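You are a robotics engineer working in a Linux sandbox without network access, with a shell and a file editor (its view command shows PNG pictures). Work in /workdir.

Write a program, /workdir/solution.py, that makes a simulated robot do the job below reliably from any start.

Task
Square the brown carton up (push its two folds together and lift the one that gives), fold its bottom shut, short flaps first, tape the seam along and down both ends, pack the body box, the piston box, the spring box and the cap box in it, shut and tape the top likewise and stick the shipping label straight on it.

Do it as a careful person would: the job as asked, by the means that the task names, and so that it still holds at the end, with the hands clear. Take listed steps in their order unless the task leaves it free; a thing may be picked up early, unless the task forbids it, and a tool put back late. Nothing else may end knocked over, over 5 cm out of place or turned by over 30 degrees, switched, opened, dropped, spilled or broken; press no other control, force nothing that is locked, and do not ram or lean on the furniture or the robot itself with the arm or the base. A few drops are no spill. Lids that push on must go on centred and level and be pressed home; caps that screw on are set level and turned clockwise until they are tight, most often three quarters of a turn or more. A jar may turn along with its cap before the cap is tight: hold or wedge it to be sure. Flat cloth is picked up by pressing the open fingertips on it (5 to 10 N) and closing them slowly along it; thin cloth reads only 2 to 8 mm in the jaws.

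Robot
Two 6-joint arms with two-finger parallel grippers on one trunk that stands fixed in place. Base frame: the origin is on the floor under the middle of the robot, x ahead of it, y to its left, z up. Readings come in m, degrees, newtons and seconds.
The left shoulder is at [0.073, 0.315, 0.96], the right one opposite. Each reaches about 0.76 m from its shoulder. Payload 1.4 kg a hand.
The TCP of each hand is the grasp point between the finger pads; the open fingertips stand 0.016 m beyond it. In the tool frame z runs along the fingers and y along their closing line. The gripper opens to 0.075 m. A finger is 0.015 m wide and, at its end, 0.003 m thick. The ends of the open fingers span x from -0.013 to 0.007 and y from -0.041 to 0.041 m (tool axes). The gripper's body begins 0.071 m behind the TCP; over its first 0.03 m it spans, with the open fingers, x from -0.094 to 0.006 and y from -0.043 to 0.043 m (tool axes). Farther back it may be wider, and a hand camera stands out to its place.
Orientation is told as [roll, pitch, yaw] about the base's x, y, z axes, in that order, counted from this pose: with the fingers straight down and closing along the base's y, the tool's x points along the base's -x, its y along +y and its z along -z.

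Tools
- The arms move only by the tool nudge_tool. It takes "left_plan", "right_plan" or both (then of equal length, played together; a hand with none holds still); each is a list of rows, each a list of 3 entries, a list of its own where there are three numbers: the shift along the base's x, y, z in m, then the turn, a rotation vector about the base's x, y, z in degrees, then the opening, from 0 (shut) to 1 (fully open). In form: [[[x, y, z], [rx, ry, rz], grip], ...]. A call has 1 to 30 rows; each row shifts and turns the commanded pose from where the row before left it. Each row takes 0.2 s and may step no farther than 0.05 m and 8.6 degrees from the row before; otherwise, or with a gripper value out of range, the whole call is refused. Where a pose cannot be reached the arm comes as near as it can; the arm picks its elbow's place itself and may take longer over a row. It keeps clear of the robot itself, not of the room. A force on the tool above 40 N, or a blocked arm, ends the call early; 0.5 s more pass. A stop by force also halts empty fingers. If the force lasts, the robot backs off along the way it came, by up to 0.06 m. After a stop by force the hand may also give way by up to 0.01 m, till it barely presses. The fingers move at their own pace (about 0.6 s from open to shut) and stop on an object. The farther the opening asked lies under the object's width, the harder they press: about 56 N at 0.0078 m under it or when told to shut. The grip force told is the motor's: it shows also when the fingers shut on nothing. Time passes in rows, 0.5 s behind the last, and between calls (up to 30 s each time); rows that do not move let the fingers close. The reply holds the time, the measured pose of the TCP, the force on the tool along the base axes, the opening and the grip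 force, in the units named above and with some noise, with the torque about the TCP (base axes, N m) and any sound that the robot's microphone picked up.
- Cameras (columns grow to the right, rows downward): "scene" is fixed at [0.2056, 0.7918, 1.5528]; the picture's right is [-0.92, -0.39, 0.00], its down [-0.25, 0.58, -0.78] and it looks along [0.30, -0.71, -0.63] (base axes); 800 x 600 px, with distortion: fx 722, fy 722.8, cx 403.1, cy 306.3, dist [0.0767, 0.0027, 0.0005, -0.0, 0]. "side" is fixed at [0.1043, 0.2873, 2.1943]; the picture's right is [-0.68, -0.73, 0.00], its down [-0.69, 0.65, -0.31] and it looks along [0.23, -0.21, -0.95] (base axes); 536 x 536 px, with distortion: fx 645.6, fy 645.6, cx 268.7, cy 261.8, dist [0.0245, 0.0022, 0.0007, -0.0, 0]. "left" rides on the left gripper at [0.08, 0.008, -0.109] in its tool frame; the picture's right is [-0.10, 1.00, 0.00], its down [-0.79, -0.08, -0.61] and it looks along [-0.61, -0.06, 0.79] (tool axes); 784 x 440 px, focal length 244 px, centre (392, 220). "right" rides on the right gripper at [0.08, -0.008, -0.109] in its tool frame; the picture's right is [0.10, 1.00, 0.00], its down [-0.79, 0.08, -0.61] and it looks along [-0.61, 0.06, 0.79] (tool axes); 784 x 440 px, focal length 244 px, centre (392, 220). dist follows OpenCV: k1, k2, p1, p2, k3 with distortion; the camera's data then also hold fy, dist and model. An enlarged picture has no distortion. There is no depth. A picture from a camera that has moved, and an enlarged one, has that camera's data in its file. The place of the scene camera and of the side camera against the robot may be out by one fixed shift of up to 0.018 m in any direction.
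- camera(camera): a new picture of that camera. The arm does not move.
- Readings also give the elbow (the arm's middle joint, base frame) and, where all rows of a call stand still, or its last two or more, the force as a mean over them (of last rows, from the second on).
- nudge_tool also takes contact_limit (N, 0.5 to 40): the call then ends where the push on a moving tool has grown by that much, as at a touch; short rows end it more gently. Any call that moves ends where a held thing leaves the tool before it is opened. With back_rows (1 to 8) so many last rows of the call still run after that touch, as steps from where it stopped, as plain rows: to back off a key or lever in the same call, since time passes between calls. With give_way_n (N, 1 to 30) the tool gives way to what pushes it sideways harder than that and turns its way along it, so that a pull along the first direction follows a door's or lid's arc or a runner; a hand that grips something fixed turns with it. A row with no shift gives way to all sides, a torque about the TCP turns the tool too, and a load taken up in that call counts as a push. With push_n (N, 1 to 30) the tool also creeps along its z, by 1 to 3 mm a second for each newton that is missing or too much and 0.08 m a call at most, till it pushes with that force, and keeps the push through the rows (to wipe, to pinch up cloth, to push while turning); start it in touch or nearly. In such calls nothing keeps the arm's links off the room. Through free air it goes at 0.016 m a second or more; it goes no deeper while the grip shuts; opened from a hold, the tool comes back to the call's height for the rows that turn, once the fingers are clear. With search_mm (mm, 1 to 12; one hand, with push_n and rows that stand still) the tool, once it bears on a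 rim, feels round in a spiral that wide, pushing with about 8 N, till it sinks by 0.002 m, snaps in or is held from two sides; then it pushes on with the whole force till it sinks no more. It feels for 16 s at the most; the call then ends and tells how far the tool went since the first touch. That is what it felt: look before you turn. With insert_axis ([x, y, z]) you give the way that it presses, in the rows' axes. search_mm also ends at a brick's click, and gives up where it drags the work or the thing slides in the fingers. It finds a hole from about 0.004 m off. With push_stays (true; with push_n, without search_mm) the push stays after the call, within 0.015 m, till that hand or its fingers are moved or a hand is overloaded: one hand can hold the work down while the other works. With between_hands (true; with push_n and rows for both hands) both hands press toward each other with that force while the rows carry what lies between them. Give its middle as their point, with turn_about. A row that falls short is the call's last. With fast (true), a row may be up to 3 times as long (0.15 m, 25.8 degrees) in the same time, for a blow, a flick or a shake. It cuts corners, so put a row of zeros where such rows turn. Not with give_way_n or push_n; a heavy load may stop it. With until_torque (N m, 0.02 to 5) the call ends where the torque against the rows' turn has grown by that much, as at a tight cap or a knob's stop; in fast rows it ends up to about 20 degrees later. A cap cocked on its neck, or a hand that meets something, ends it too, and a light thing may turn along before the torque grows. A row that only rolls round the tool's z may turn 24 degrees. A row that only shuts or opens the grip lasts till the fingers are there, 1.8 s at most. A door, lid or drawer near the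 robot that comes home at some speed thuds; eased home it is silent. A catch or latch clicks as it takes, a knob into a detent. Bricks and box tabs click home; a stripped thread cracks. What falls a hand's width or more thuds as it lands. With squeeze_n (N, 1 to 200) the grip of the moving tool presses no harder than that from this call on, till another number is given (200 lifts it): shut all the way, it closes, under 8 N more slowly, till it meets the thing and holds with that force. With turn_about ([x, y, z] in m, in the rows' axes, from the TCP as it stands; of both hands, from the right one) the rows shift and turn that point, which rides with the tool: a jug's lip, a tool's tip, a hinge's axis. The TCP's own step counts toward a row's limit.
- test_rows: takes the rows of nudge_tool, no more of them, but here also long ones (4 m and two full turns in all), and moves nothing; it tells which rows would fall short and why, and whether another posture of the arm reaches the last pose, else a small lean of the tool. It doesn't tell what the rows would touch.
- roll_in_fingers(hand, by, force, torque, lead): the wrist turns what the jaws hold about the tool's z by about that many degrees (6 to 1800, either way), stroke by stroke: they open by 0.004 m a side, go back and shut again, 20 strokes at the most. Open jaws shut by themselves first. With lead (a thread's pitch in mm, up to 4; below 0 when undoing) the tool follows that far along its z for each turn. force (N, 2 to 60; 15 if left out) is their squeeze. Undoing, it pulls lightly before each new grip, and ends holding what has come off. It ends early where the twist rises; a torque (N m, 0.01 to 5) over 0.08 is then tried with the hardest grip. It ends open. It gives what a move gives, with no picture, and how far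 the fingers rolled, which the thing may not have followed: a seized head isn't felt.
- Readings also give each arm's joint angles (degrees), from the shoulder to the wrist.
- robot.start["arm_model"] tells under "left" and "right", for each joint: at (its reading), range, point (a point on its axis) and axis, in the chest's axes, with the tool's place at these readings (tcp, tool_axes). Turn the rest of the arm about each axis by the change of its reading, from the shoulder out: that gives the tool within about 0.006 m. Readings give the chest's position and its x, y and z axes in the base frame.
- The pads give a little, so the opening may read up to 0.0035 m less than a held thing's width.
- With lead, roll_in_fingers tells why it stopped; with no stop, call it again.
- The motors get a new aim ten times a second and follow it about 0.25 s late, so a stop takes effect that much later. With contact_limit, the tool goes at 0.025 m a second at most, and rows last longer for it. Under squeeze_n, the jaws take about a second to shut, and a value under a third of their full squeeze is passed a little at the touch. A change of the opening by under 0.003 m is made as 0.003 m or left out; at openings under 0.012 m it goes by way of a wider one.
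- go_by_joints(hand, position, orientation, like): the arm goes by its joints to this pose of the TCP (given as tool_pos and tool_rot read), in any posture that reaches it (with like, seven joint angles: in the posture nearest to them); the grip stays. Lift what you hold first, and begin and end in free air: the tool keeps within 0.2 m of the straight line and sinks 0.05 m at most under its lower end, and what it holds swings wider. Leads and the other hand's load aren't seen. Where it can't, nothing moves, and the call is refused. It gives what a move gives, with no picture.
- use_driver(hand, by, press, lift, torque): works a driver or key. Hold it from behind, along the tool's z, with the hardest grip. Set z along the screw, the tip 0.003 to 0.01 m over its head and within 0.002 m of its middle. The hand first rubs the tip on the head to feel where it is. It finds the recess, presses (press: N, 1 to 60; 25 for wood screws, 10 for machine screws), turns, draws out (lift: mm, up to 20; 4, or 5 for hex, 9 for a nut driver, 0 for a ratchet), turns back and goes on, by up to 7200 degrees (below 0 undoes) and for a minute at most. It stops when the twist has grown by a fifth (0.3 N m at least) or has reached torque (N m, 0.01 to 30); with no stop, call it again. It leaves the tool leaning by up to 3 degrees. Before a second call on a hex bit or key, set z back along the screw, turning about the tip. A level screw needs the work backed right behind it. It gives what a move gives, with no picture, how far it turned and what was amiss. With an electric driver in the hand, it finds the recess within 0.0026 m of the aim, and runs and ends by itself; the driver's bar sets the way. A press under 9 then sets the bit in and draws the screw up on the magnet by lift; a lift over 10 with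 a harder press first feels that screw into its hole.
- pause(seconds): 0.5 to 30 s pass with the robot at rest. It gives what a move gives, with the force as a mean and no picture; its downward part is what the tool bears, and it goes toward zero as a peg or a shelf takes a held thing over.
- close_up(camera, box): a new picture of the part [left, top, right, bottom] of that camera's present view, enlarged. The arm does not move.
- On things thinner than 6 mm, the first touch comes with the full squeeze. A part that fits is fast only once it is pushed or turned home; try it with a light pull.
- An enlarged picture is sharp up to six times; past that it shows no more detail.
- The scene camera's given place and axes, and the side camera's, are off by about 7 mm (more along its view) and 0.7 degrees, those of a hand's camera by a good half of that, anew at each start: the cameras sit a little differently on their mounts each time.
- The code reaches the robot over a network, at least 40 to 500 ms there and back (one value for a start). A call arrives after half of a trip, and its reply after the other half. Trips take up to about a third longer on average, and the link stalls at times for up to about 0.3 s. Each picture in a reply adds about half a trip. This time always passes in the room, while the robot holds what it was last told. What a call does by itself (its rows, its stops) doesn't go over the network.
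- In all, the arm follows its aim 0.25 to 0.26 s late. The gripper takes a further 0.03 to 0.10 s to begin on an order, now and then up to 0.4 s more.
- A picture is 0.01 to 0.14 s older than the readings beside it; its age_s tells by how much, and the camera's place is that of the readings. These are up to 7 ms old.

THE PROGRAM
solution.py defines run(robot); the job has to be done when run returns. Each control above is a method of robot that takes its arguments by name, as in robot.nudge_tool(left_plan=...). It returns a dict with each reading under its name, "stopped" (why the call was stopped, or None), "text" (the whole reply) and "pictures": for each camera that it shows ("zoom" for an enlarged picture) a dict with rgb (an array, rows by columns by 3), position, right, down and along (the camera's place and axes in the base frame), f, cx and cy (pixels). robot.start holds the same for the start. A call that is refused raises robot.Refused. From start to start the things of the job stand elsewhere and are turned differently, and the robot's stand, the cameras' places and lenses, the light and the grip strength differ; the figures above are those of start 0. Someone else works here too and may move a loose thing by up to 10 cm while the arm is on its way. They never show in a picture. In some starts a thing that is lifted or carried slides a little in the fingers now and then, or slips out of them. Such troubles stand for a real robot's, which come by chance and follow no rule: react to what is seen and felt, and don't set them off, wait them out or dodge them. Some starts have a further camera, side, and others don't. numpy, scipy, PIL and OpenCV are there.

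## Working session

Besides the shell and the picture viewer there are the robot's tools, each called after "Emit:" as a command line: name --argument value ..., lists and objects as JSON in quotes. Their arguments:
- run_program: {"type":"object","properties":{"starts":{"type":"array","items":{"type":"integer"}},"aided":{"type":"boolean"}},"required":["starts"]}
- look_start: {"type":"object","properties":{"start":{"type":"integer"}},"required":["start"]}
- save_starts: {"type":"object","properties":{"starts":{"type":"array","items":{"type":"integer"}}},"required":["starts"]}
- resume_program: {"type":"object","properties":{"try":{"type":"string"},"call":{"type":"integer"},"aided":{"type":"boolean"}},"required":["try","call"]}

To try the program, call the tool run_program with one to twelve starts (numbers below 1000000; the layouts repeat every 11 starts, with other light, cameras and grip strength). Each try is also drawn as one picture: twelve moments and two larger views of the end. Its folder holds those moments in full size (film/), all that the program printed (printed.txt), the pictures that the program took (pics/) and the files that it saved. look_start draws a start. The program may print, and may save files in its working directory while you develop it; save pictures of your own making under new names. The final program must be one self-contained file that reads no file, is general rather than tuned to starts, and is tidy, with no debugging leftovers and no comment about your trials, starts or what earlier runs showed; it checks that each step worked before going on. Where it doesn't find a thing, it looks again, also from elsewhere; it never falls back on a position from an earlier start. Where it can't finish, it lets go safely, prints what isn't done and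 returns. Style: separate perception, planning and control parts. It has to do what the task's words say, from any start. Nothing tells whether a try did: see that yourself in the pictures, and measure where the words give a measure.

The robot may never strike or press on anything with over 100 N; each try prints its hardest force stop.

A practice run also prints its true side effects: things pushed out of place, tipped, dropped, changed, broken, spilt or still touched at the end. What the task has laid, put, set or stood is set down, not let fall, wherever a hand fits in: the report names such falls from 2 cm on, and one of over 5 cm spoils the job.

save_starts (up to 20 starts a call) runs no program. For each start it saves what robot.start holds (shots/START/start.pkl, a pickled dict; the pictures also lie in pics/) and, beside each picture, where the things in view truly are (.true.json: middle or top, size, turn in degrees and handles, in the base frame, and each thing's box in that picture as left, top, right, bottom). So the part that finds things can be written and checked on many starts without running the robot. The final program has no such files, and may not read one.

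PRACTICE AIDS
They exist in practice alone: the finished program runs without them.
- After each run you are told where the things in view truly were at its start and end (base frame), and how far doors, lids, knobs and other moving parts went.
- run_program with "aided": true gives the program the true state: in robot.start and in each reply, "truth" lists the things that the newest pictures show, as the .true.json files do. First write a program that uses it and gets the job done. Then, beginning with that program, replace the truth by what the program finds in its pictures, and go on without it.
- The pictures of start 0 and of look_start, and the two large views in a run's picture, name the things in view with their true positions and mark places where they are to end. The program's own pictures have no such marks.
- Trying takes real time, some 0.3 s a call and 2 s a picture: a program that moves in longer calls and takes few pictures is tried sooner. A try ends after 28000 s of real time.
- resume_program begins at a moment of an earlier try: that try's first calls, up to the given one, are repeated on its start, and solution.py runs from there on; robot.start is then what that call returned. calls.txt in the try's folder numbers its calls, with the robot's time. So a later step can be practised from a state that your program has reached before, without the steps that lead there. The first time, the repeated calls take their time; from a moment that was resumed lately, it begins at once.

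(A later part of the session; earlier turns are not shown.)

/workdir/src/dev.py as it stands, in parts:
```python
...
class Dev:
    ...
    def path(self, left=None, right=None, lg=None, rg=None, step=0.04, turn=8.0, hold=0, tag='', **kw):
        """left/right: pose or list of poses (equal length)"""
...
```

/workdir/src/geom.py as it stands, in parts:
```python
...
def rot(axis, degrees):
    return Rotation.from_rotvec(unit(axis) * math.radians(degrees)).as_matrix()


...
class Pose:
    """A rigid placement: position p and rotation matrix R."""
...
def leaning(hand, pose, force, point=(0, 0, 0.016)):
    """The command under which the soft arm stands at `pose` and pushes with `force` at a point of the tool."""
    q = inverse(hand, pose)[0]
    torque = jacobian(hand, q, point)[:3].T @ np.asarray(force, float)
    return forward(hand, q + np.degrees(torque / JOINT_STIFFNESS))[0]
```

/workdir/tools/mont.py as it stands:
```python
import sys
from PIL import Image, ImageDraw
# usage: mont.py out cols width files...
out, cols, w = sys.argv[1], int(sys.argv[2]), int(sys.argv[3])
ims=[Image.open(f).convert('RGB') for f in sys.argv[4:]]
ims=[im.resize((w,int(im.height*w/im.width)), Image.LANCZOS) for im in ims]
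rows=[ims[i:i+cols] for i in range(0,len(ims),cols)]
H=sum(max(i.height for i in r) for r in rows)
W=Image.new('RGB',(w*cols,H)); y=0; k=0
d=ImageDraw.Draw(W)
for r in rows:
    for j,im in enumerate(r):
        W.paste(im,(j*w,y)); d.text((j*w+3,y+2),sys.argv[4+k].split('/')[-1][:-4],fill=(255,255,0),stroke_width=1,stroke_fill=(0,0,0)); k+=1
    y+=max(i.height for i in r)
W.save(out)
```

View /workdir/tmp/m.png

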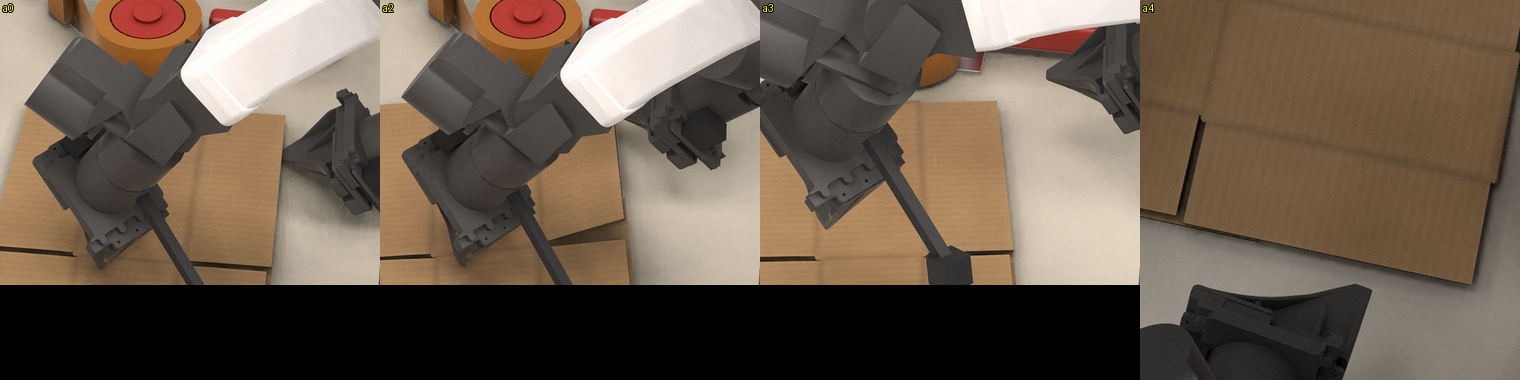

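```bash
cd /workdir
cat > tools/rect.py <<'EOF'
import sys,json,pickle; sys.path.insert(0,'/workdir/src')
from geom import *
def loadpic(f):
    import os
    rgb=cv2.imread(f)[:,:,::-1]
    if os.path.exists(f[:-4]+'.pkl'): pic=pickle.load(open(f[:-4]+'.pkl','rb'))['pic']
    else: pic=json.load(open(f[:-4]+'.json'))
    pic={k:(np.array(v) if isinstance(v,list) else v) for k,v in pic.items()}; pic['rgb']=rgb
    return pic
def proj(pic,pts):
    d=np.asarray(pts)-pic['position']; z=d@pic['along']
    x=(d@pic['right'])/z; y=(d@pic['down'])/z
    k=1
    if 'dist' in pic:
        r2=x*x+y*y; k=1+pic['dist'][0]*r2+pic['dist'][1]*r2*r2
    return np.stack([pic['cx']+pic['f']*x*k, pic['cy']+pic.get('fy',pic['f'])*y*k],-1)
def rect(pic,F,xr,yr,res=0.0004,grid=0.02):
    xs=np.arange(xr[0],xr[1],res); ys=np.arange(yr[1],yr[0],-res)
    P=np.stack(list(np.meshgrid(xs,ys))+[np.zeros((len(ys),len(xs)))],-1)
    uv=proj(pic,F*P).astype(np.float32)
    im=cv2.remap(np.ascontiguousarray(pic['rgb']),uv[...,0],uv[...,1],cv2.INTER_LINEAR)
    if grid:
        for x in np.arange(math.ceil(xr[0]/grid)*grid,xr[1],grid):
            for y in np.arange(math.ceil(yr[0]/grid)*grid,yr[1],grid):
                cv2.drawMarker(im,(int((x-xr[0])/res),int((yr[1]-y)/res)),(0,255,255) if abs(x)>1e-6 and abs(y)>1e-6 else (0,0,255),cv2.MARKER_CROSS,5)
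    return im
EOF
python3 - <<'EOF'
import sys; sys.path.insert(0,'tools')
from rect import *
from PIL import Image
pic=loadpic('runs/002_start0/pics/007_zoom.png'); print(pic['f'])
ims=[rect(pic,Pose([0.57,-0.22,z]),(-0.18,0.18),(-0.1,0.1),0.0005) for z in (0.795,0.742)]
pic=loadpic('runs/003_start7/r1.png')
ims2=[rect(pic,Pose([0.457,-0.293,z],rot(Z,-1)),(-0.18,0.18),(-0.1,0.1),0.0005) for z in (0.795,0.742)]
Image.fromarray(np.hstack([np.vstack(ims),np.vstack(ims2)])).save('tmp/m.png')
EOF
```

```text
2884.7
```

View /workdir/tmp/m.png

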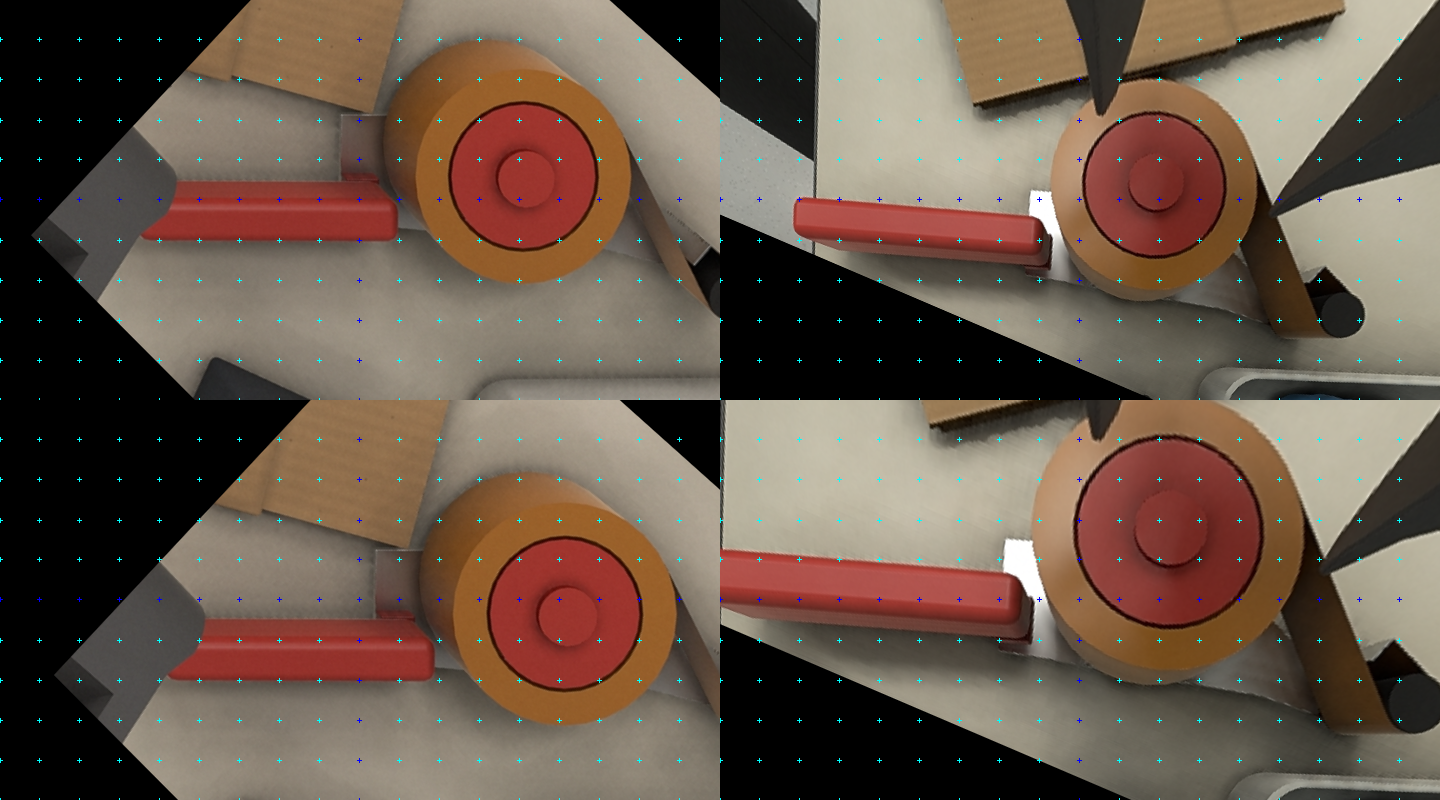

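```bash
cd /workdir && ls && cat src/geom.py && cat src/dev.py
```

```text
__pycache__
exp
pics
runs
shots
solution.py
src
start0
tmp
tools
import math
import numpy as np
import cv2
from scipy.optimize import least_squares
from scipy.spatial.transform import Rotation

# ---------------------------------------------------------------------------
# Geometry
# ---------------------------------------------------------------------------

X, Y, Z = np.eye(3)
TOOL_DOWN = np.diag([-1.0, 1.0, -1.0])


def vec(*values):
    return np.array(values, float)


def unit(v):
    v = np.asarray(v, float)
    return v / np.linalg.norm(v)


def rot(axis, degrees):
    return Rotation.from_rotvec(unit(axis) * math.radians(degrees)).as_matrix()


def rotvec(matrix):
    """Rotation vector of a matrix, in degrees."""
    return np.degrees(Rotation.from_matrix(matrix).as_rotvec())


def from_rotvec(degrees):
    return Rotation.from_rotvec(np.radians(degrees)).as_matrix()


def wrap(degrees, period=360.0):
    return (degrees + period / 2) % period - period / 2


def heading(v):
    return math.degrees(math.atan2(v[1], v[0]))


def level(degrees):
    return vec(math.cos(math.radians(degrees)), math.sin(math.radians(degrees)), 0)


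class Pose:
    """A rigid placement: position p and rotation matrix R."""

    def __init__(self, p=(0, 0, 0), R=None):
        self.p = np.array(p, float)
        self.R = np.eye(3) if R is None else np.array(R, float)

    def __mul__(self, other):
        if isinstance(other, Pose):
            return Pose(self.p + self.R @ other.p, self.R @ other.R)
        return np.asarray(other, float) @ self.R.T + self.p

    def inv(self):
        return Pose(-self.R.T @ self.p, self.R.T)

    def shifted(self, shift):
        return Pose(self.p + np.asarray(shift, float), self.R)

    def backed(self, distance):
        """The same pose, drawn back along its own z."""
        return self.shifted(-distance * self.R[:, 2])

    def turned(self, axis, degrees, about=None):
        turn = rot(axis, degrees)
        about = self.p if about is None else np.asarray(about, float)
        return Pose(about + turn @ (self.p - about), turn @ self.R)

    def toward(self, other, share):
        turn = from_rotvec(share * rotvec(other.R @ self.R.T))
        return Pose(self.p + share * (other.p - self.p), turn @ self.R)

    def gap(self, other):
        """Distance (m) and angle (degrees) to another pose."""
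        return np.linalg.norm(other.p - self.p), np.linalg.norm(rotvec(other.R @ self.R.T))

    def __repr__(self):
        return 'Pose(%s, %s)' % (np.round(self.p, 4).tolist(), np.round(to_rpy(self.R), 1).tolist())


def from_rpy(rpy):
    return Rotation.from_euler('xyz', rpy, degrees=True).as_matrix() @ TOOL_DOWN


def to_rpy(R):
    return Rotation.from_matrix(R @ TOOL_DOWN).as_euler('xyz', degrees=True)


def axes_zx(z, x):
    """Axes with this z, and x as near to the given direction as it can be."""
    z = unit(z)
    x = unit(np.asarray(x, float) - z * np.dot(x, z))
    return np.column_stack([x, np.cross(z, x), z])


def axes_zy(z, y):
    z = unit(z)
    y = unit(np.asarray(y, float) - z * np.dot(y, z))
    return np.column_stack([np.cross(y, z), y, z])


def aim(yaw, lean=0.0, roll=0.0):
    """Tool axes: fingers down, then leaning out by `lean` toward `yaw`, rolled about their own line."""
    return rot(Z, yaw) @ rot(Y, -lean) @ TOOL_DOWN @ rot(Z, roll)


# ---------------------------------------------------------------------------
# Kinematics
# ---------------------------------------------------------------------------

SIDE = {'left': 1.0, 'right': -1.0}
SHOULDER_Z = 0.96
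UPPER_ARM, FOREARM, FOREARM_RISE, WRIST, HAND, FINGER_OFFSET = 0.264, 0.245, 0.06, 0.074, 0.1663, 0.044
JOINT_RANGE = np.array([[-148, 173], [-88, 118], [2, 175], [-88, 88], [2, 178], [-118, 118]], float)


def arm_base(hand):
    return vec(0.06, 0.3 * SIDE[hand], SHOULDER_Z)


def forward(hand, q):
    """The tool's pose and the points shoulder, elbow, forearm's end and wrist at these joint angles."""
    side = SIDE[hand]
    R = rot(Z, -side * q[0])
    shoulder = arm_base(hand) + R @ vec(0.02, 0, 0)
    R = R @ rot(Y, q[1])
    elbow = shoulder + R @ vec(0, 0, UPPER_ARM)
    R = R @ rot(Y, q[2] - 90)
    forearm = elbow + R @ vec(FOREARM, 0, FOREARM_RISE)
    R = R @ rot(Y, q[3])
    wrist = forearm + R @ vec(WRIST, 0, 0)
    R = R @ rot(Z, side * (q[4] - 90)) @ rot(X, -side * q[5])
    tool = Pose(wrist + R @ vec(HAND, 0, -FINGER_OFFSET), R @ np.array([[0, 0, 1], [0, 1, 0], [-1, 0, 0]]))
    return tool, np.array([shoulder, elbow, forearm, wrist])


def inverse(hand, pose):
    """Joint angles (elbow up) for a tool pose, and their least distance from a limit in degrees."""
    side = SIDE[hand]
    w = pose.p - FINGER_OFFSET * pose.R[:, 0] - HAND * pose.R[:, 2] - arm_base(hand)
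    yaw = math.atan2(w[1], w[0])
    c, s = math.cos(yaw), math.sin(yaw)
    local = np.array([[c, s, 0], [-s, c, 0], [0, 0, 1]]) @ pose.R
    z = local[:, 2]
    swing = math.asin(max(-1.0, min(1.0, z[1])))
    pitch = math.atan2(-z[2], z[0])
    if pitch < -math.pi / 2:
        pitch += 2 * math.pi
    r = math.hypot(w[0], w[1]) - 0.02 - WRIST * math.cos(pitch)
    h = w[2] + WRIST * math.sin(pitch)
    fore = math.hypot(FOREARM, FOREARM_RISE)
    cosine = (r * r + h * h - UPPER_ARM ** 2 - fore ** 2) / (2 * UPPER_ARM * fore)
    bend = math.acos(max(-1.0, min(1.0, cosine)))
    q2 = math.atan2(r, h) - math.atan2(fore * math.sin(bend), UPPER_ARM + fore * math.cos(bend))
    q3 = bend + math.atan2(FOREARM_RISE, FOREARM)
    q4 = pitch - q2 - (q3 - math.pi / 2)
    down = vec(-math.sin(pitch), 0, -math.cos(pitch))
    roll = math.atan2(np.dot(np.cross(down, local[:, 0]), z), np.dot(down, local[:, 0]))
    q = np.degrees([-side * yaw, q2, q3, q4, math.pi / 2 + side * swing, -side * roll])
    q[3] = wrap(q[3])
    margin = min(np.min(q - JOINT_RANGE[:, 0]), np.min(JOINT_RANGE[:, 1] - q), math.degrees(bend) - 8)
    if cosine > 1:
        margin = min(margin, -8 - 200 * (cosine - 1))
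    return q, margin


JOINT_STIFFNESS = np.array([80.0, 80.0, 80.0, 10.0, 10.0, 10.0])


def jacobian(hand, q, point):
    """Shift of a point fixed in the tool (rows 0-2) and turn (rows 3-5) for each radian of each joint."""
    here = forward(hand, q)[0]
    columns = []
    for step in 1e-3 * np.eye(6):
        there = forward(hand, q + np.degrees(step))[0]
        columns.append(np.r_[there * point - here * point, np.radians(rotvec(there.R @ here.R.T))] / 1e-3)
    return np.array(columns).T


def leaning(hand, pose, force, point=(0, 0, 0.016)):
    """The command under which the soft arm stands at `pose` and pushes with `force` at a point of the tool."""
    q = inverse(hand, pose)[0]
    torque = jacobian(hand, q, point)[:3].T @ np.asarray(force, float)
    return forward(hand, q + np.degrees(torque / JOINT_STIFFNESS))[0]

# ---- development helpers ----
from PIL import Image
import pickle, time
_T0 = time.time()
np.set_printoptions(precision=4, suppress=True, linewidth=160)
_LOG = open('log.txt', 'w')
print('began', time.strftime('%H:%M:%S'), file=_LOG)
def log(*a):
    print(*a, file=_LOG, flush=True)

def truth_of(r):
    return {t['name'].replace('brown carton ', ''): t for t in r.get('truth', [])}

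def cam_project(pic, pts):
    d = np.atleast_2d(pts) - pic['position']
    z = d @ pic['along']
    return np.c_[pic['cx'] + pic['f'] * (d @ pic['right']) / z, pic['cy'] + pic['f'] * (d @ pic['down']) / z]

class Dev:
    def __init__(self, robot):
        self.robot = robot
        self.last = robot.start
        self.cmd = {h: self.pose(h) for h in SIDE}
        self.grip = {h: min(1.0, self.last[h + '_width'] / 0.075) if self.last[h + '_gripper_force'] < 3 else 0.0 for h in SIDE}
        self.T = truth_of(robot.start)
        self.cams = {k: v for k, v in robot.start.get('pictures', {}).items() if k in ('scene', 'side')}
        self.n = 0
        self.hist = []
    def pose(self, h):
        return Pose(self.last[h + '_tool_pos'], from_rpy(self.last[h + '_tool_rot']))
    def note(self, r):
        if 'left_tool_pos' in r:
            self.last = r
        if 'truth' in r:
            self.T.update(truth_of(r))
        self.n += 1
        return r
    def rows(self, h, poses, grips):
        out = []
        for P, g in zip(poses, grips):
            out.append([(P.p - self.cmd[h].p).tolist(), rotvec(P.R @ self.cmd[h].R.T).tolist(), float(g)])
            self.cmd[h] = P
            self.grip[h] = g
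        return out
    def path(self, left=None, right=None, lg=None, rg=None, step=0.04, turn=8.0, hold=0, tag='', **kw):
        """left/right: pose or list of poses (equal length)"""
        way = {h: ([w] if isinstance(w, Pose) else list(w)) for h, w in (('left', left), ('right', right)) if w is not None}
        g = {'left': lg, 'right': rg}
        for h in SIDE:
            if g[h] is not None and h not in way:
                way[h] = [self.cmd[h]] * max([len(w) for w in way.values()] + [1])
        dense = {h: [] for h in way}
        at = {h: self.cmd[h] for h in way}
        for k in range(len(next(iter(way.values())))):
            n = 1
            for h in way:
                d, a = at[h].gap(way[h][k])
                n = max(n, math.ceil(d / step - 1e-6), math.ceil(a / turn - 1e-6))
            for h in way:
                dense[h] += [at[h].toward(way[h][k], (i + 1) / n) for i in range(n)]
                at[h] = way[h][k]
        for h in way:
            dense[h] += [dense[h][-1]] * hold
            m = min(inverse(h, P)[1] for P in dense[h])
            if m < 1:
                log('   !! margin', h, round(m, 1), inverse(h, dense[h][-1])[0])
        N = len(next(iter(dense.values())))
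        for i in range(0, N, 30):
            plans = {h + '_plan': self.rows(h, dense[h][i:i + 30], [self.grip[h] if g[h] is None else g[h]] * 30) for h in way}
            r = self.note(self.robot.nudge_tool(**plans, **kw))
            if r['stopped']:
                break
        for h in way:
            P = self.pose(h)
            f = lambda v, k=1: ' '.join('%.0f' % (k * x) for x in v)
            log(self.n, tag, h[0], 't%.0f' % r['clock'], f(P.p, 1000), '| e', f(P.p - self.cmd[h].p, 1000), '/', f(rotvec(P.R @ self.cmd[h].R.T)), '| F', f(r[h + '_force']), '| w%.0f' % (1000 * r[h + '_width']))
        self.hist.append({'tag': tag, 'cmd': {h: (self.cmd[h].p, self.cmd[h].R) for h in SIDE}, 'r': {k: v for k, v in r.items() if k != 'pictures'}})
        pickle.dump(self.hist, open('hist.pkl', 'wb'))
        extra = [l for l in r['text'].split('\n') if not l.startswith(('left_', 'right_', 'chest', 'clock', 'left joints', 'right joints'))]
        if extra or r['stopped']:
            log('   STOP' if r['stopped'] else '   ', r['stopped'], extra)
        if r['stopped']:
            for h in way:
                self.cmd[h] = self.pose(h)
        return r
    def shot(self, cam, name=None):
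        r = self.note(self.robot.camera(camera=cam))
        pic = r['pictures'][cam]
        if cam in ('scene', 'side'):
            self.cams[cam] = pic
        if name:
            Image.fromarray(pic['rgb']).save(name + '.png')
            pickle.dump({'pic': {k: v for k, v in pic.items() if k != 'rgb'}, 'state': {k: v for k, v in self.last.items() if k not in ('pictures', 'truth')}, 'truth': r.get('truth')}, open(name + '.pkl', 'wb'))
        return pic
    def zoom(self, cam, point, radius, name):
        if cam not in self.cams:
            self.shot(cam)
        pic = self.cams[cam]
        u, v = cam_project(pic, point)[0]
        s = radius * pic['f'] / np.linalg.norm(point - pic['position'])
        H, W = pic['rgb'].shape[:2]
        sx, sy = min(s * W / H, W / 2), min(s, H / 2)
        u, v = np.clip(u, sx, W - sx), np.clip(v, sy, H - sy)
        r = self.note(self.robot.close_up(camera=cam, box=[int(u - sx), int(v - sy), int(u + sx), int(v + sy)]))
        pic = r['pictures']['zoom']
        Image.fromarray(pic['rgb']).save(name + '.png')
        pickle.dump({'pic': {k: v for k, v in pic.items() if k != 'rgb'}, 'state': {k: v for k, v in self.last.items() if k not in ('pictures', 'truth')}, 'truth': r.get('truth')}, open(name + '.pkl', 'wb'))
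        return pic
    def angles(self):
        t = self.T
        log('      ', ' '.join('%s=%.0f' % (''.join(w[0] for w in n.split()[:2]).replace('bb', 'kb').replace('bt', 'kt').replace('bw', 'kw'), t[n]['now']) for n in sorted(t, key=lambda n: n.split()[1:2]) if 'now' in t[n]), '|', *[t['brown carton'][k] for k in ('centre', 'yaw', 'tilt')])

    def hzoom(self, cam, box, name):
        r = self.note(self.robot.close_up(camera=cam, box=box))
        pic = r['pictures']['zoom']
        Image.fromarray(pic['rgb']).save(name + '.png')
        pickle.dump({'pic': {k: v for k, v in pic.items() if k != 'rgb'}, 'state': {k: v for k, v in self.last.items() if k not in ('pictures', 'truth')}, 'truth': r.get('truth')}, open(name + '.pkl', 'wb'))
        return pic
    def carton(self):
        c = self.T['brown carton']
        return Pose(c['centre'], rot(Z, c['yaw']))
    def settle(self, tag='settle', **goal):
        """Move to the goal, then correct the remaining error once."""
        self.path(**goal, hold=1, tag=tag)
        fix = {}
        for h, P in goal.items():
            if h in SIDE:
                P = P if isinstance(P, Pose) else P[-1]
                M = self.pose(h)
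                fix[h] = Pose(2 * P.p - M.p, P.R)
        self.path(**fix, hold=1, tag=tag)
    def touch(self, tag='touch', force=4, **goal):
        """Move on to the goal, commanded with a small push along the way."""
        way = {}
        for h, P in goal.items():
            way[h] = leaning(h, P, force * unit(P.p - self.pose(h).p))
        self.path(**way, step=0.006, hold=1, tag=tag)
    def press(self, tag='press', **forces):
        self.path(**{h: leaning(h, self.pose(h), F) for h, F in forces.items()}, step=0.01, turn=3, hold=1, tag=tag)
```

```bash
cd /workdir && cat exp/e6.py && cat tools/mk.sh tools/last.sh tools/rect.py && ls runs && cat shots/5/pics/000_scene.true.json | head -150
```

```text
def run(robot):
    d = Dev(robot)
    C = d.carton()
    ex, ey = C.R[:,0], C.R[:,1]
    def tip(p, R): return Pose(C * p, R).backed(0.016)
    RL = aim(-40, 35)
    RR = rot(ex, 55) @ aim(heading(ey)+90, 0)
    d.path(left=tip(vec(0.04,0.03,0.1),RL), right=tip(vec(0.2,-0.145,0.1),RR), lg=0, rg=0)
    d.path(left=tip(vec(0.04,0.03,0.02),RL), right=tip(vec(0.2,-0.145,0.02),RR), hold=1)
    d.touch(left=tip(vec(0.04,0.03,0.008),RL), right=tip(vec(0.2,-0.145,-0.004),RR))
    d.press(left=-15*Z)
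    d.angles(); C = d.carton()
    d.path(right=leaning('right',tip(vec(0.2,-0.120,-0.002),RR), 5*ey-3*Z), step=0.005, hold=2)
    d.zoom('scene', C*vec(0.15,-0.05,0.03), 0.13, 'a0'); d.angles()
    def at(th):
        t = math.radians(th); k=min(1,th/30)
        u = vec(0,-math.cos(t),math.sin(t))
        r = 0.070-0.015*k
        return leaning('right',tip(vec(0.2,-0.048,0.009)+r*u+vec(0,0,-0.011*(1-k)), RR), (1-k)*(5*ey)+1.5*Z)
    for t0 in (0,15,30,45,60,75):
        d.path(right=[at(t) for t in range(t0,t0+16,3)], hold=3); d.angles()
    d.zoom('scene', C*vec(0.15,-0.05,0.03), 0.13, 'a2'); d.angles()
    d.path(right=at(90).shifted(-0.08*ey+0.03*Z), hold=3); d.angles()
    d.press(left=0*Z)
    d.path(left=tip(vec(-0.1,0.03,0.2),RL))
    d.zoom('scene', C*vec(0.15,-0.05,0.03), 0.13, 'a3'); d.angles()
    robot.pause(seconds=10)
    d.zoom('side', C*vec(0.15,-0.05,0.03), 0.13, 'a4'); d.angles()
#!/bin/bash
# mk.sh exp_file : build an experiment into solution.py
cd /workdir; cat src/geom.py src/dev.py "$@" > solution.py; python3 -m py_compile solution.py
#!/bin/bash
# last.sh [cols width files...] : print log of newest run and make a montage
cd /workdir/runs; cd $(ls | sort | tail -1); date; pwd; [ -z "$NOLOG" ] && cut -c1-${CUT:-230} log.txt | tail -${TAIL:-60}
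if [ $# -gt 2 ]; then c=$1; w=$2; shift 2; python3 /workdir/tools/mont.py /workdir/tmp/m.png $c $w $(ls $@); fi
import sys,json,pickle; sys.path.insert(0,'/workdir/src')
from geom import *
def loadpic(f):
    import os
    rgb=cv2.imread(f)[:,:,::-1]
    if os.path.exists(f[:-4]+'.pkl'): pic=pickle.load(open(f[:-4]+'.pkl','rb'))['pic']
    else: pic=json.load(open(f[:-4]+'.json'))
    pic={k:(np.array(v) if isinstance(v,list) else v) for k,v in pic.items()}; pic['rgb']=rgb
    return pic
def proj(pic,pts):
    d=np.asarray(pts)-pic['position']; z=d@pic['along']
    x=(d@pic['right'])/z; y=(d@pic['down'])/z
    k=1
    if 'dist' in pic:
        r2=x*x+y*y; k=1+pic['dist'][0]*r2+pic['dist'][1]*r2*r2
    return np.stack([pic['cx']+pic['f']*x*k, pic['cy']+pic.get('fy',pic['f'])*y*k],-1)
def rect(pic,F,xr,yr,res=0.0004,grid=0.02):
    xs=np.arange(xr[0],xr[1],res); ys=np.arange(yr[1],yr[0],-res)
    P=np.stack(list(np.meshgrid(xs,ys))+[np.zeros((len(ys),len(xs)))],-1)
    uv=proj(pic,F*P).astype(np.float32)
    im=cv2.remap(np.ascontiguousarray(pic['rgb']),uv[...,0],uv[...,1],cv2.INTER_LINEAR)
    if grid:
        for x in np.arange(math.ceil(xr[0]/grid)*grid,xr[1],grid):
            for y in np.arange(math.ceil(yr[0]/grid)*grid,yr[1],grid):
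                cv2.drawMarker(im,(int((x-xr[0])/res),int((yr[1]-y)/res)),(0,255,255) if abs(x)>1e-6 and abs(y)>1e-6 else (0,0,255),cv2.MARKER_CROSS,5)
    return im
002_start0
003_start7
004_start6
005_start6
005_start7
006_start6
007_start6
008_start6
009_start6
010_start5
011_start5
{"time_s": 0.0, "things": [{"name": "brown carton", "centre": [0.545, 0.173, 0.742], "size": [0.21, 0.096, 0.004], "yaw": -88.0, "tilt": 0, "foot_top_z": [0.74, 0.743], "box": [345, 448, 404, 456]}, {"name": "body box", "centre": [0.437, 0.437, 0.762], "size": [0.048, 0.088, 0.034], "yaw": -88.0, "tilt": 0, "foot_top_z": [0.745, 0.779], "box": [394, 512, 457, 559]}, {"name": "brown carton inside", "top": [0.503, 0.172, 0.818], "size": [0.198, 0.138], "yaw": -88.0}, {"name": "piston box", "centre": [0.437, 0.349, 0.762], "size": [0.048, 0.088, 0.034], "yaw": -93.0, "tilt": 0, "foot_top_z": [0.745, 0.779], "box": [402, 463, 463, 510]}, {"name": "spring box", "centre": [0.559, 0.437, 0.762], "size": [0.048, 0.088, 0.034], "yaw": -91.0, "tilt": 0, "foot_top_z": [0.745, 0.779], "box": [311, 501, 376, 550]}, {"name": "cap box", "centre": [0.559, 0.349, 0.762], "size": [0.048, 0.088, 0.034], "yaw": -87.0, "tilt": 0, "foot_top_z": [0.745, 0.779], "box": [325, 457, 385, 499]}, {"name": "shipping label", "centre": [0.433, -0.351, 0.815], "size": [0.076, 0.114, 0.0], "yaw": -106.0, "tilt": 0, "foot_top_z": [0.814, 0.816], "box": [442, 198, 498, 228]}, {"name": "brown carton back bottom flap", "centre": [0.464, 0.021, 0.751], "handles": [[0.435, -0.014, 0.751]], "moves": "turns", "axis": [0.03, -1.0, 0.0], "pivot": [0.502, 0.022, 0.751], "now": 0.0, "shut_open": [90.0, 0.0], "box": [414, 311, 462, 389]}, {"name": "brown carton right bottom flap", "centre": [0.468, -0.009, 0.744], "handles": [[0.438, 0.014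, 0.744]], "moves": "turns", "axis": [-0.03, 1.0, -0.03], "pivot": [0.507, -0.008, 0.744], "now": -0.0, "shut_open": [90.0, 0.0]}, {"name": "brown carton front bottom flap", "centre": [0.459, 0.171, 0.742], "handles": [[0.428, 0.204, 0.742]], "moves": "turns", "axis": [-0.03, 1.0, 0.0], "pivot": [0.497, 0.172, 0.742], "now": 0.0, "shut_open": [90.0, 0.0], "box": [404, 372, 457, 458]}, {"name": "brown carton left bottom flap", "centre": [0.462, 0.201, 0.748], "handles": [[0.433, 0.176, 0.749]], "moves": "turns", "axis": [0.03, -1.0, 0.03], "pivot": [0.5, 0.202, 0.748], "now": 0.0, "shut_open": [90.0, 0.0], "box": [401, 387, 453, 456]}, {"name": "brown carton back wall", "centre": [0.55, 0.023, 0.751], "moves": "turns", "axis": [-1.0, -0.03, 0.0], "pivot": [0.553, -0.082, 0.749], "now": 178.0, "shut_open": [90.0, 0.0], "box": [359, 307, 425, 387]}, {"name": "brown carton left wall", "centre": [0.544, 0.203, 0.748], "moves": "turns", "axis": [-1.0, -0.03, 0.0], "pivot": [0.547, 0.128, 0.749], "now": 2.0, "shut_open": [90.0, 0.0], "box": [347, 382, 411, 454]}, {"name": "red tape gun", "centre": [0.538, -0.175, 0.769], "size": [0.307, 0.125, 0.058], "yaw": -2.0, "tilt": 0, "foot_top_z": [0.74, 0.798], "handles": [[0.444, -0.19, 0.769]], "box": [346, 240, 490, 301]}, {"name": "grey goods tray", "centre": [0.498, 0.393, 0.745], "size": [0.19, 0.25, 0.011], "yaw": -90.0, "tilt": 0, "foot_top_z": [0.74, 0.751], "box": [295, 453, 476, 580]}, {"name": "brown carton back top flap", "centre": [0.636, 0.026, 0.751], "handles": [[0.666, 0.027, 0.751]], "moves": "turns", "axis": [-0.03, 1.0, 0.0], "pivot": [0.598, 0.025, 0.751], "now": 0.0, "shut_open": [90.0, 0.0], "box": [319, 305, 376, 381]}]}
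```

View /workdir/start0/pics/000_scene.png

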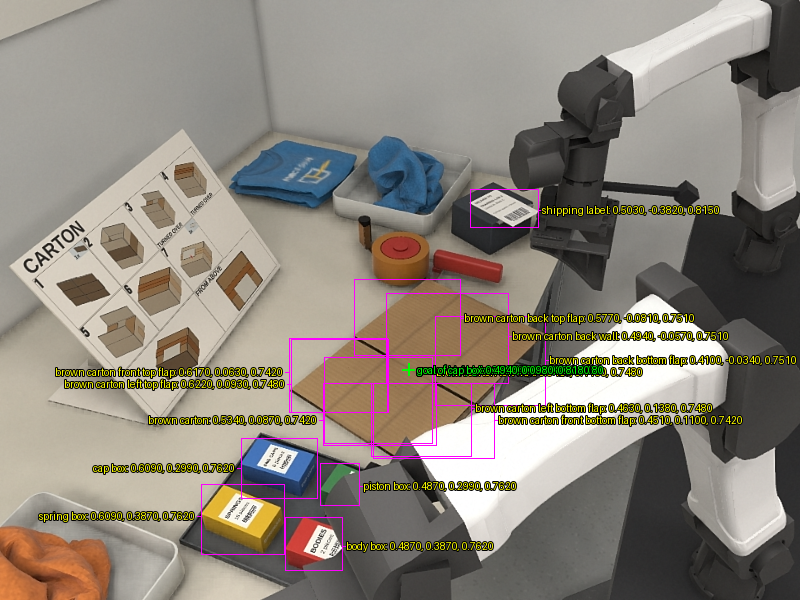

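```bash
cd /workdir && ls tmp pics runs/011_start5 runs/011_start5/* | head -120; cat runs/011_start5/log.txt | cut -c1-220
```

```text
runs/011_start5/a0.pkl
runs/011_start5/a0.png
runs/011_start5/a2.pkl
runs/011_start5/a2.png
runs/011_start5/a3.pkl
runs/011_start5/a3.png
runs/011_start5/a4.pkl
runs/011_start5/a4.png
runs/011_start5/calls.txt
runs/011_start5/film.png
runs/011_start5/hist.pkl
runs/011_start5/log.txt
runs/011_start5/printed.txt
runs/011_start5/solution.py

pics:

runs/011_start5:
a0.pkl
a0.png
a2.pkl
a2.png
a3.pkl
a3.png
a4.pkl
a4.png
calls.txt
film
film.png
hist.pkl
log.txt
pics
printed.txt
solution.py

runs/011_start5/film:
00_0s.png
01_7s.png
02_7s.png
03_12s.png
04_18s.png
05_18s.png
06_25s.png
07_25s.png
08_32s.png
09_45s.png
10_45s.png
11_45s.png

runs/011_start5/pics:
000_left.json
000_left.png
000_right.json
000_right.png
000_scene.json
000_scene.png
000_side.json
000_side.png
008_zoom.json
008_zoom.png
017_zoom.json
017_zoom.png
022_zoom.json
022_zoom.png
025_zoom.json
025_zoom.png

tmp:
all.png
m.png
m2.png
t.py
began 10:36:01
1  l t4 567 144 859 | e -2 4 4 / 1 -0 0 | F -2 0 -0 | w0
1  r t4 392 -28 850 | e -2 4 -1 / -0 0 0 | F 0 2 -1 | w0
2  l t5 573 141 783 | e 3 1 7 / 0 -1 0 | F 1 -0 0 | w0
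2  r t5 392 -28 778 | e -2 4 7 / 1 -0 0 | F 1 1 0 | w0
3 touch l t7 566 142 769 | e 20 -2 29 / -1 -5 0 | F -2 1 8 | w0
3 touch r t7 386 -40 746 | e 2 2 16 / 0 -2 -0 | F -3 -1 7 | w0
4 press l t10 562 144 766 | e 72 -24 66 / -6 -16 -1 | F 1 -0 14 | w0
       kb=0 rb=-0 fb=0 lb=0 kt=0 ft=0 lt=0 kw=178 lw=2 | [0.545, 0.173, 0.742] -88.0 0
5  r t12 419 -33 749 | e -6 -1 1 / -0 0 -0 | F -1 -1 0 | w0
       kb=0 rb=-0 fb=0 lb=0 kt=0 ft=0 lt=0 kw=178 lw=2 | [0.545, 0.173, 0.742] -88.0 0
7  r t15 424 -35 760 | e -17 -8 -25 / -3 4 1 | F -2 0 -3 | w0
       kb=-8 rb=-0 fb=0 lb=0 kt=0 ft=0 lt=0 kw=178 lw=2 | [0.546, 0.173, 0.742] -87.0 0
8  r t18 428 -37 767 | e -20 -8 -29 / -3 5 1 | F -3 0 -4 | w0
       kb=-10 rb=-0 fb=0 lb=0 kt=-0 ft=1 lt=-1 kw=178 lw=2 | [0.547, 0.172, 0.743] -87.0 1
9  r t20 434 -40 774 | e -22 -11 -34 / -3 5 1 | F -3 -2 -4 | w0
       kb=-11 rb=-0 fb=0 lb=0 kt=-2 ft=2 lt=-2 kw=178 lw=2 | [0.549, 0.172, 0.744] -86.0 2
10  r t22 444 -43 779 | e -24 -15 -38 / -4 6 0 | F -4 -2 -3 | w0
       kb=-12 rb=-0 fb=0 lb=0 kt=-2 ft=3 lt=-3 kw=178 lw=2 | [0.551, 0.171, 0.745] -84.0 3
11  r t25 455 -46 784 | e -26 -19 -39 / -5 7 0 | F -3 -1 -4 | w0
       kb=-13 rb=-0 fb=0 lb=0 kt=-2 ft=4 lt=-4 kw=178 lw=2 | [0.554, 0.171, 0.746] -82.0 4
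12  r t27 469 -48 791 | e -26 -22 -34 / -5 7 -1 | F -4 -3 -3 | w0
       kb=-15 rb=-0 fb=0 lb=0 kt=-2 ft=5 lt=-5 kw=178 lw=2 | [0.557, 0.171, 0.748] -79.0 5
       kb=-15 rb=-0 fb=0 lb=0 kt=-2 ft=5 lt=-5 kw=178 lw=2 | [0.557, 0.171, 0.748] -79.0 5
14  r t29 416 -30 849 | e 1 -1 -6 / -0 1 0 | F 1 0 0 | w0
       kb=0 rb=-0 fb=-0 lb=0 kt=-1 ft=1 lt=-1 kw=178 lw=2 | [0.554, 0.172, 0.742] -80.0 0
15 press l t32 576 146 771 | e 4 -0 5 / -0 -1 0 | F 0 1 1 | w0
16  l t34 563 279 946 | e -1 -1 -9 / 1 1 0 | F -1 1 -0 | w0
       kb=0 rb=-0 fb=-0 lb=0 kt=-1 ft=1 lt=-1 kw=178 lw=2 | [0.554, 0.172, 0.742] -80.0 0
       kb=0 rb=-0 fb=-0 lb=0 kt=-1 ft=1 lt=-1 kw=178 lw=2 | [0.554, 0.172, 0.742] -80.0 0
```

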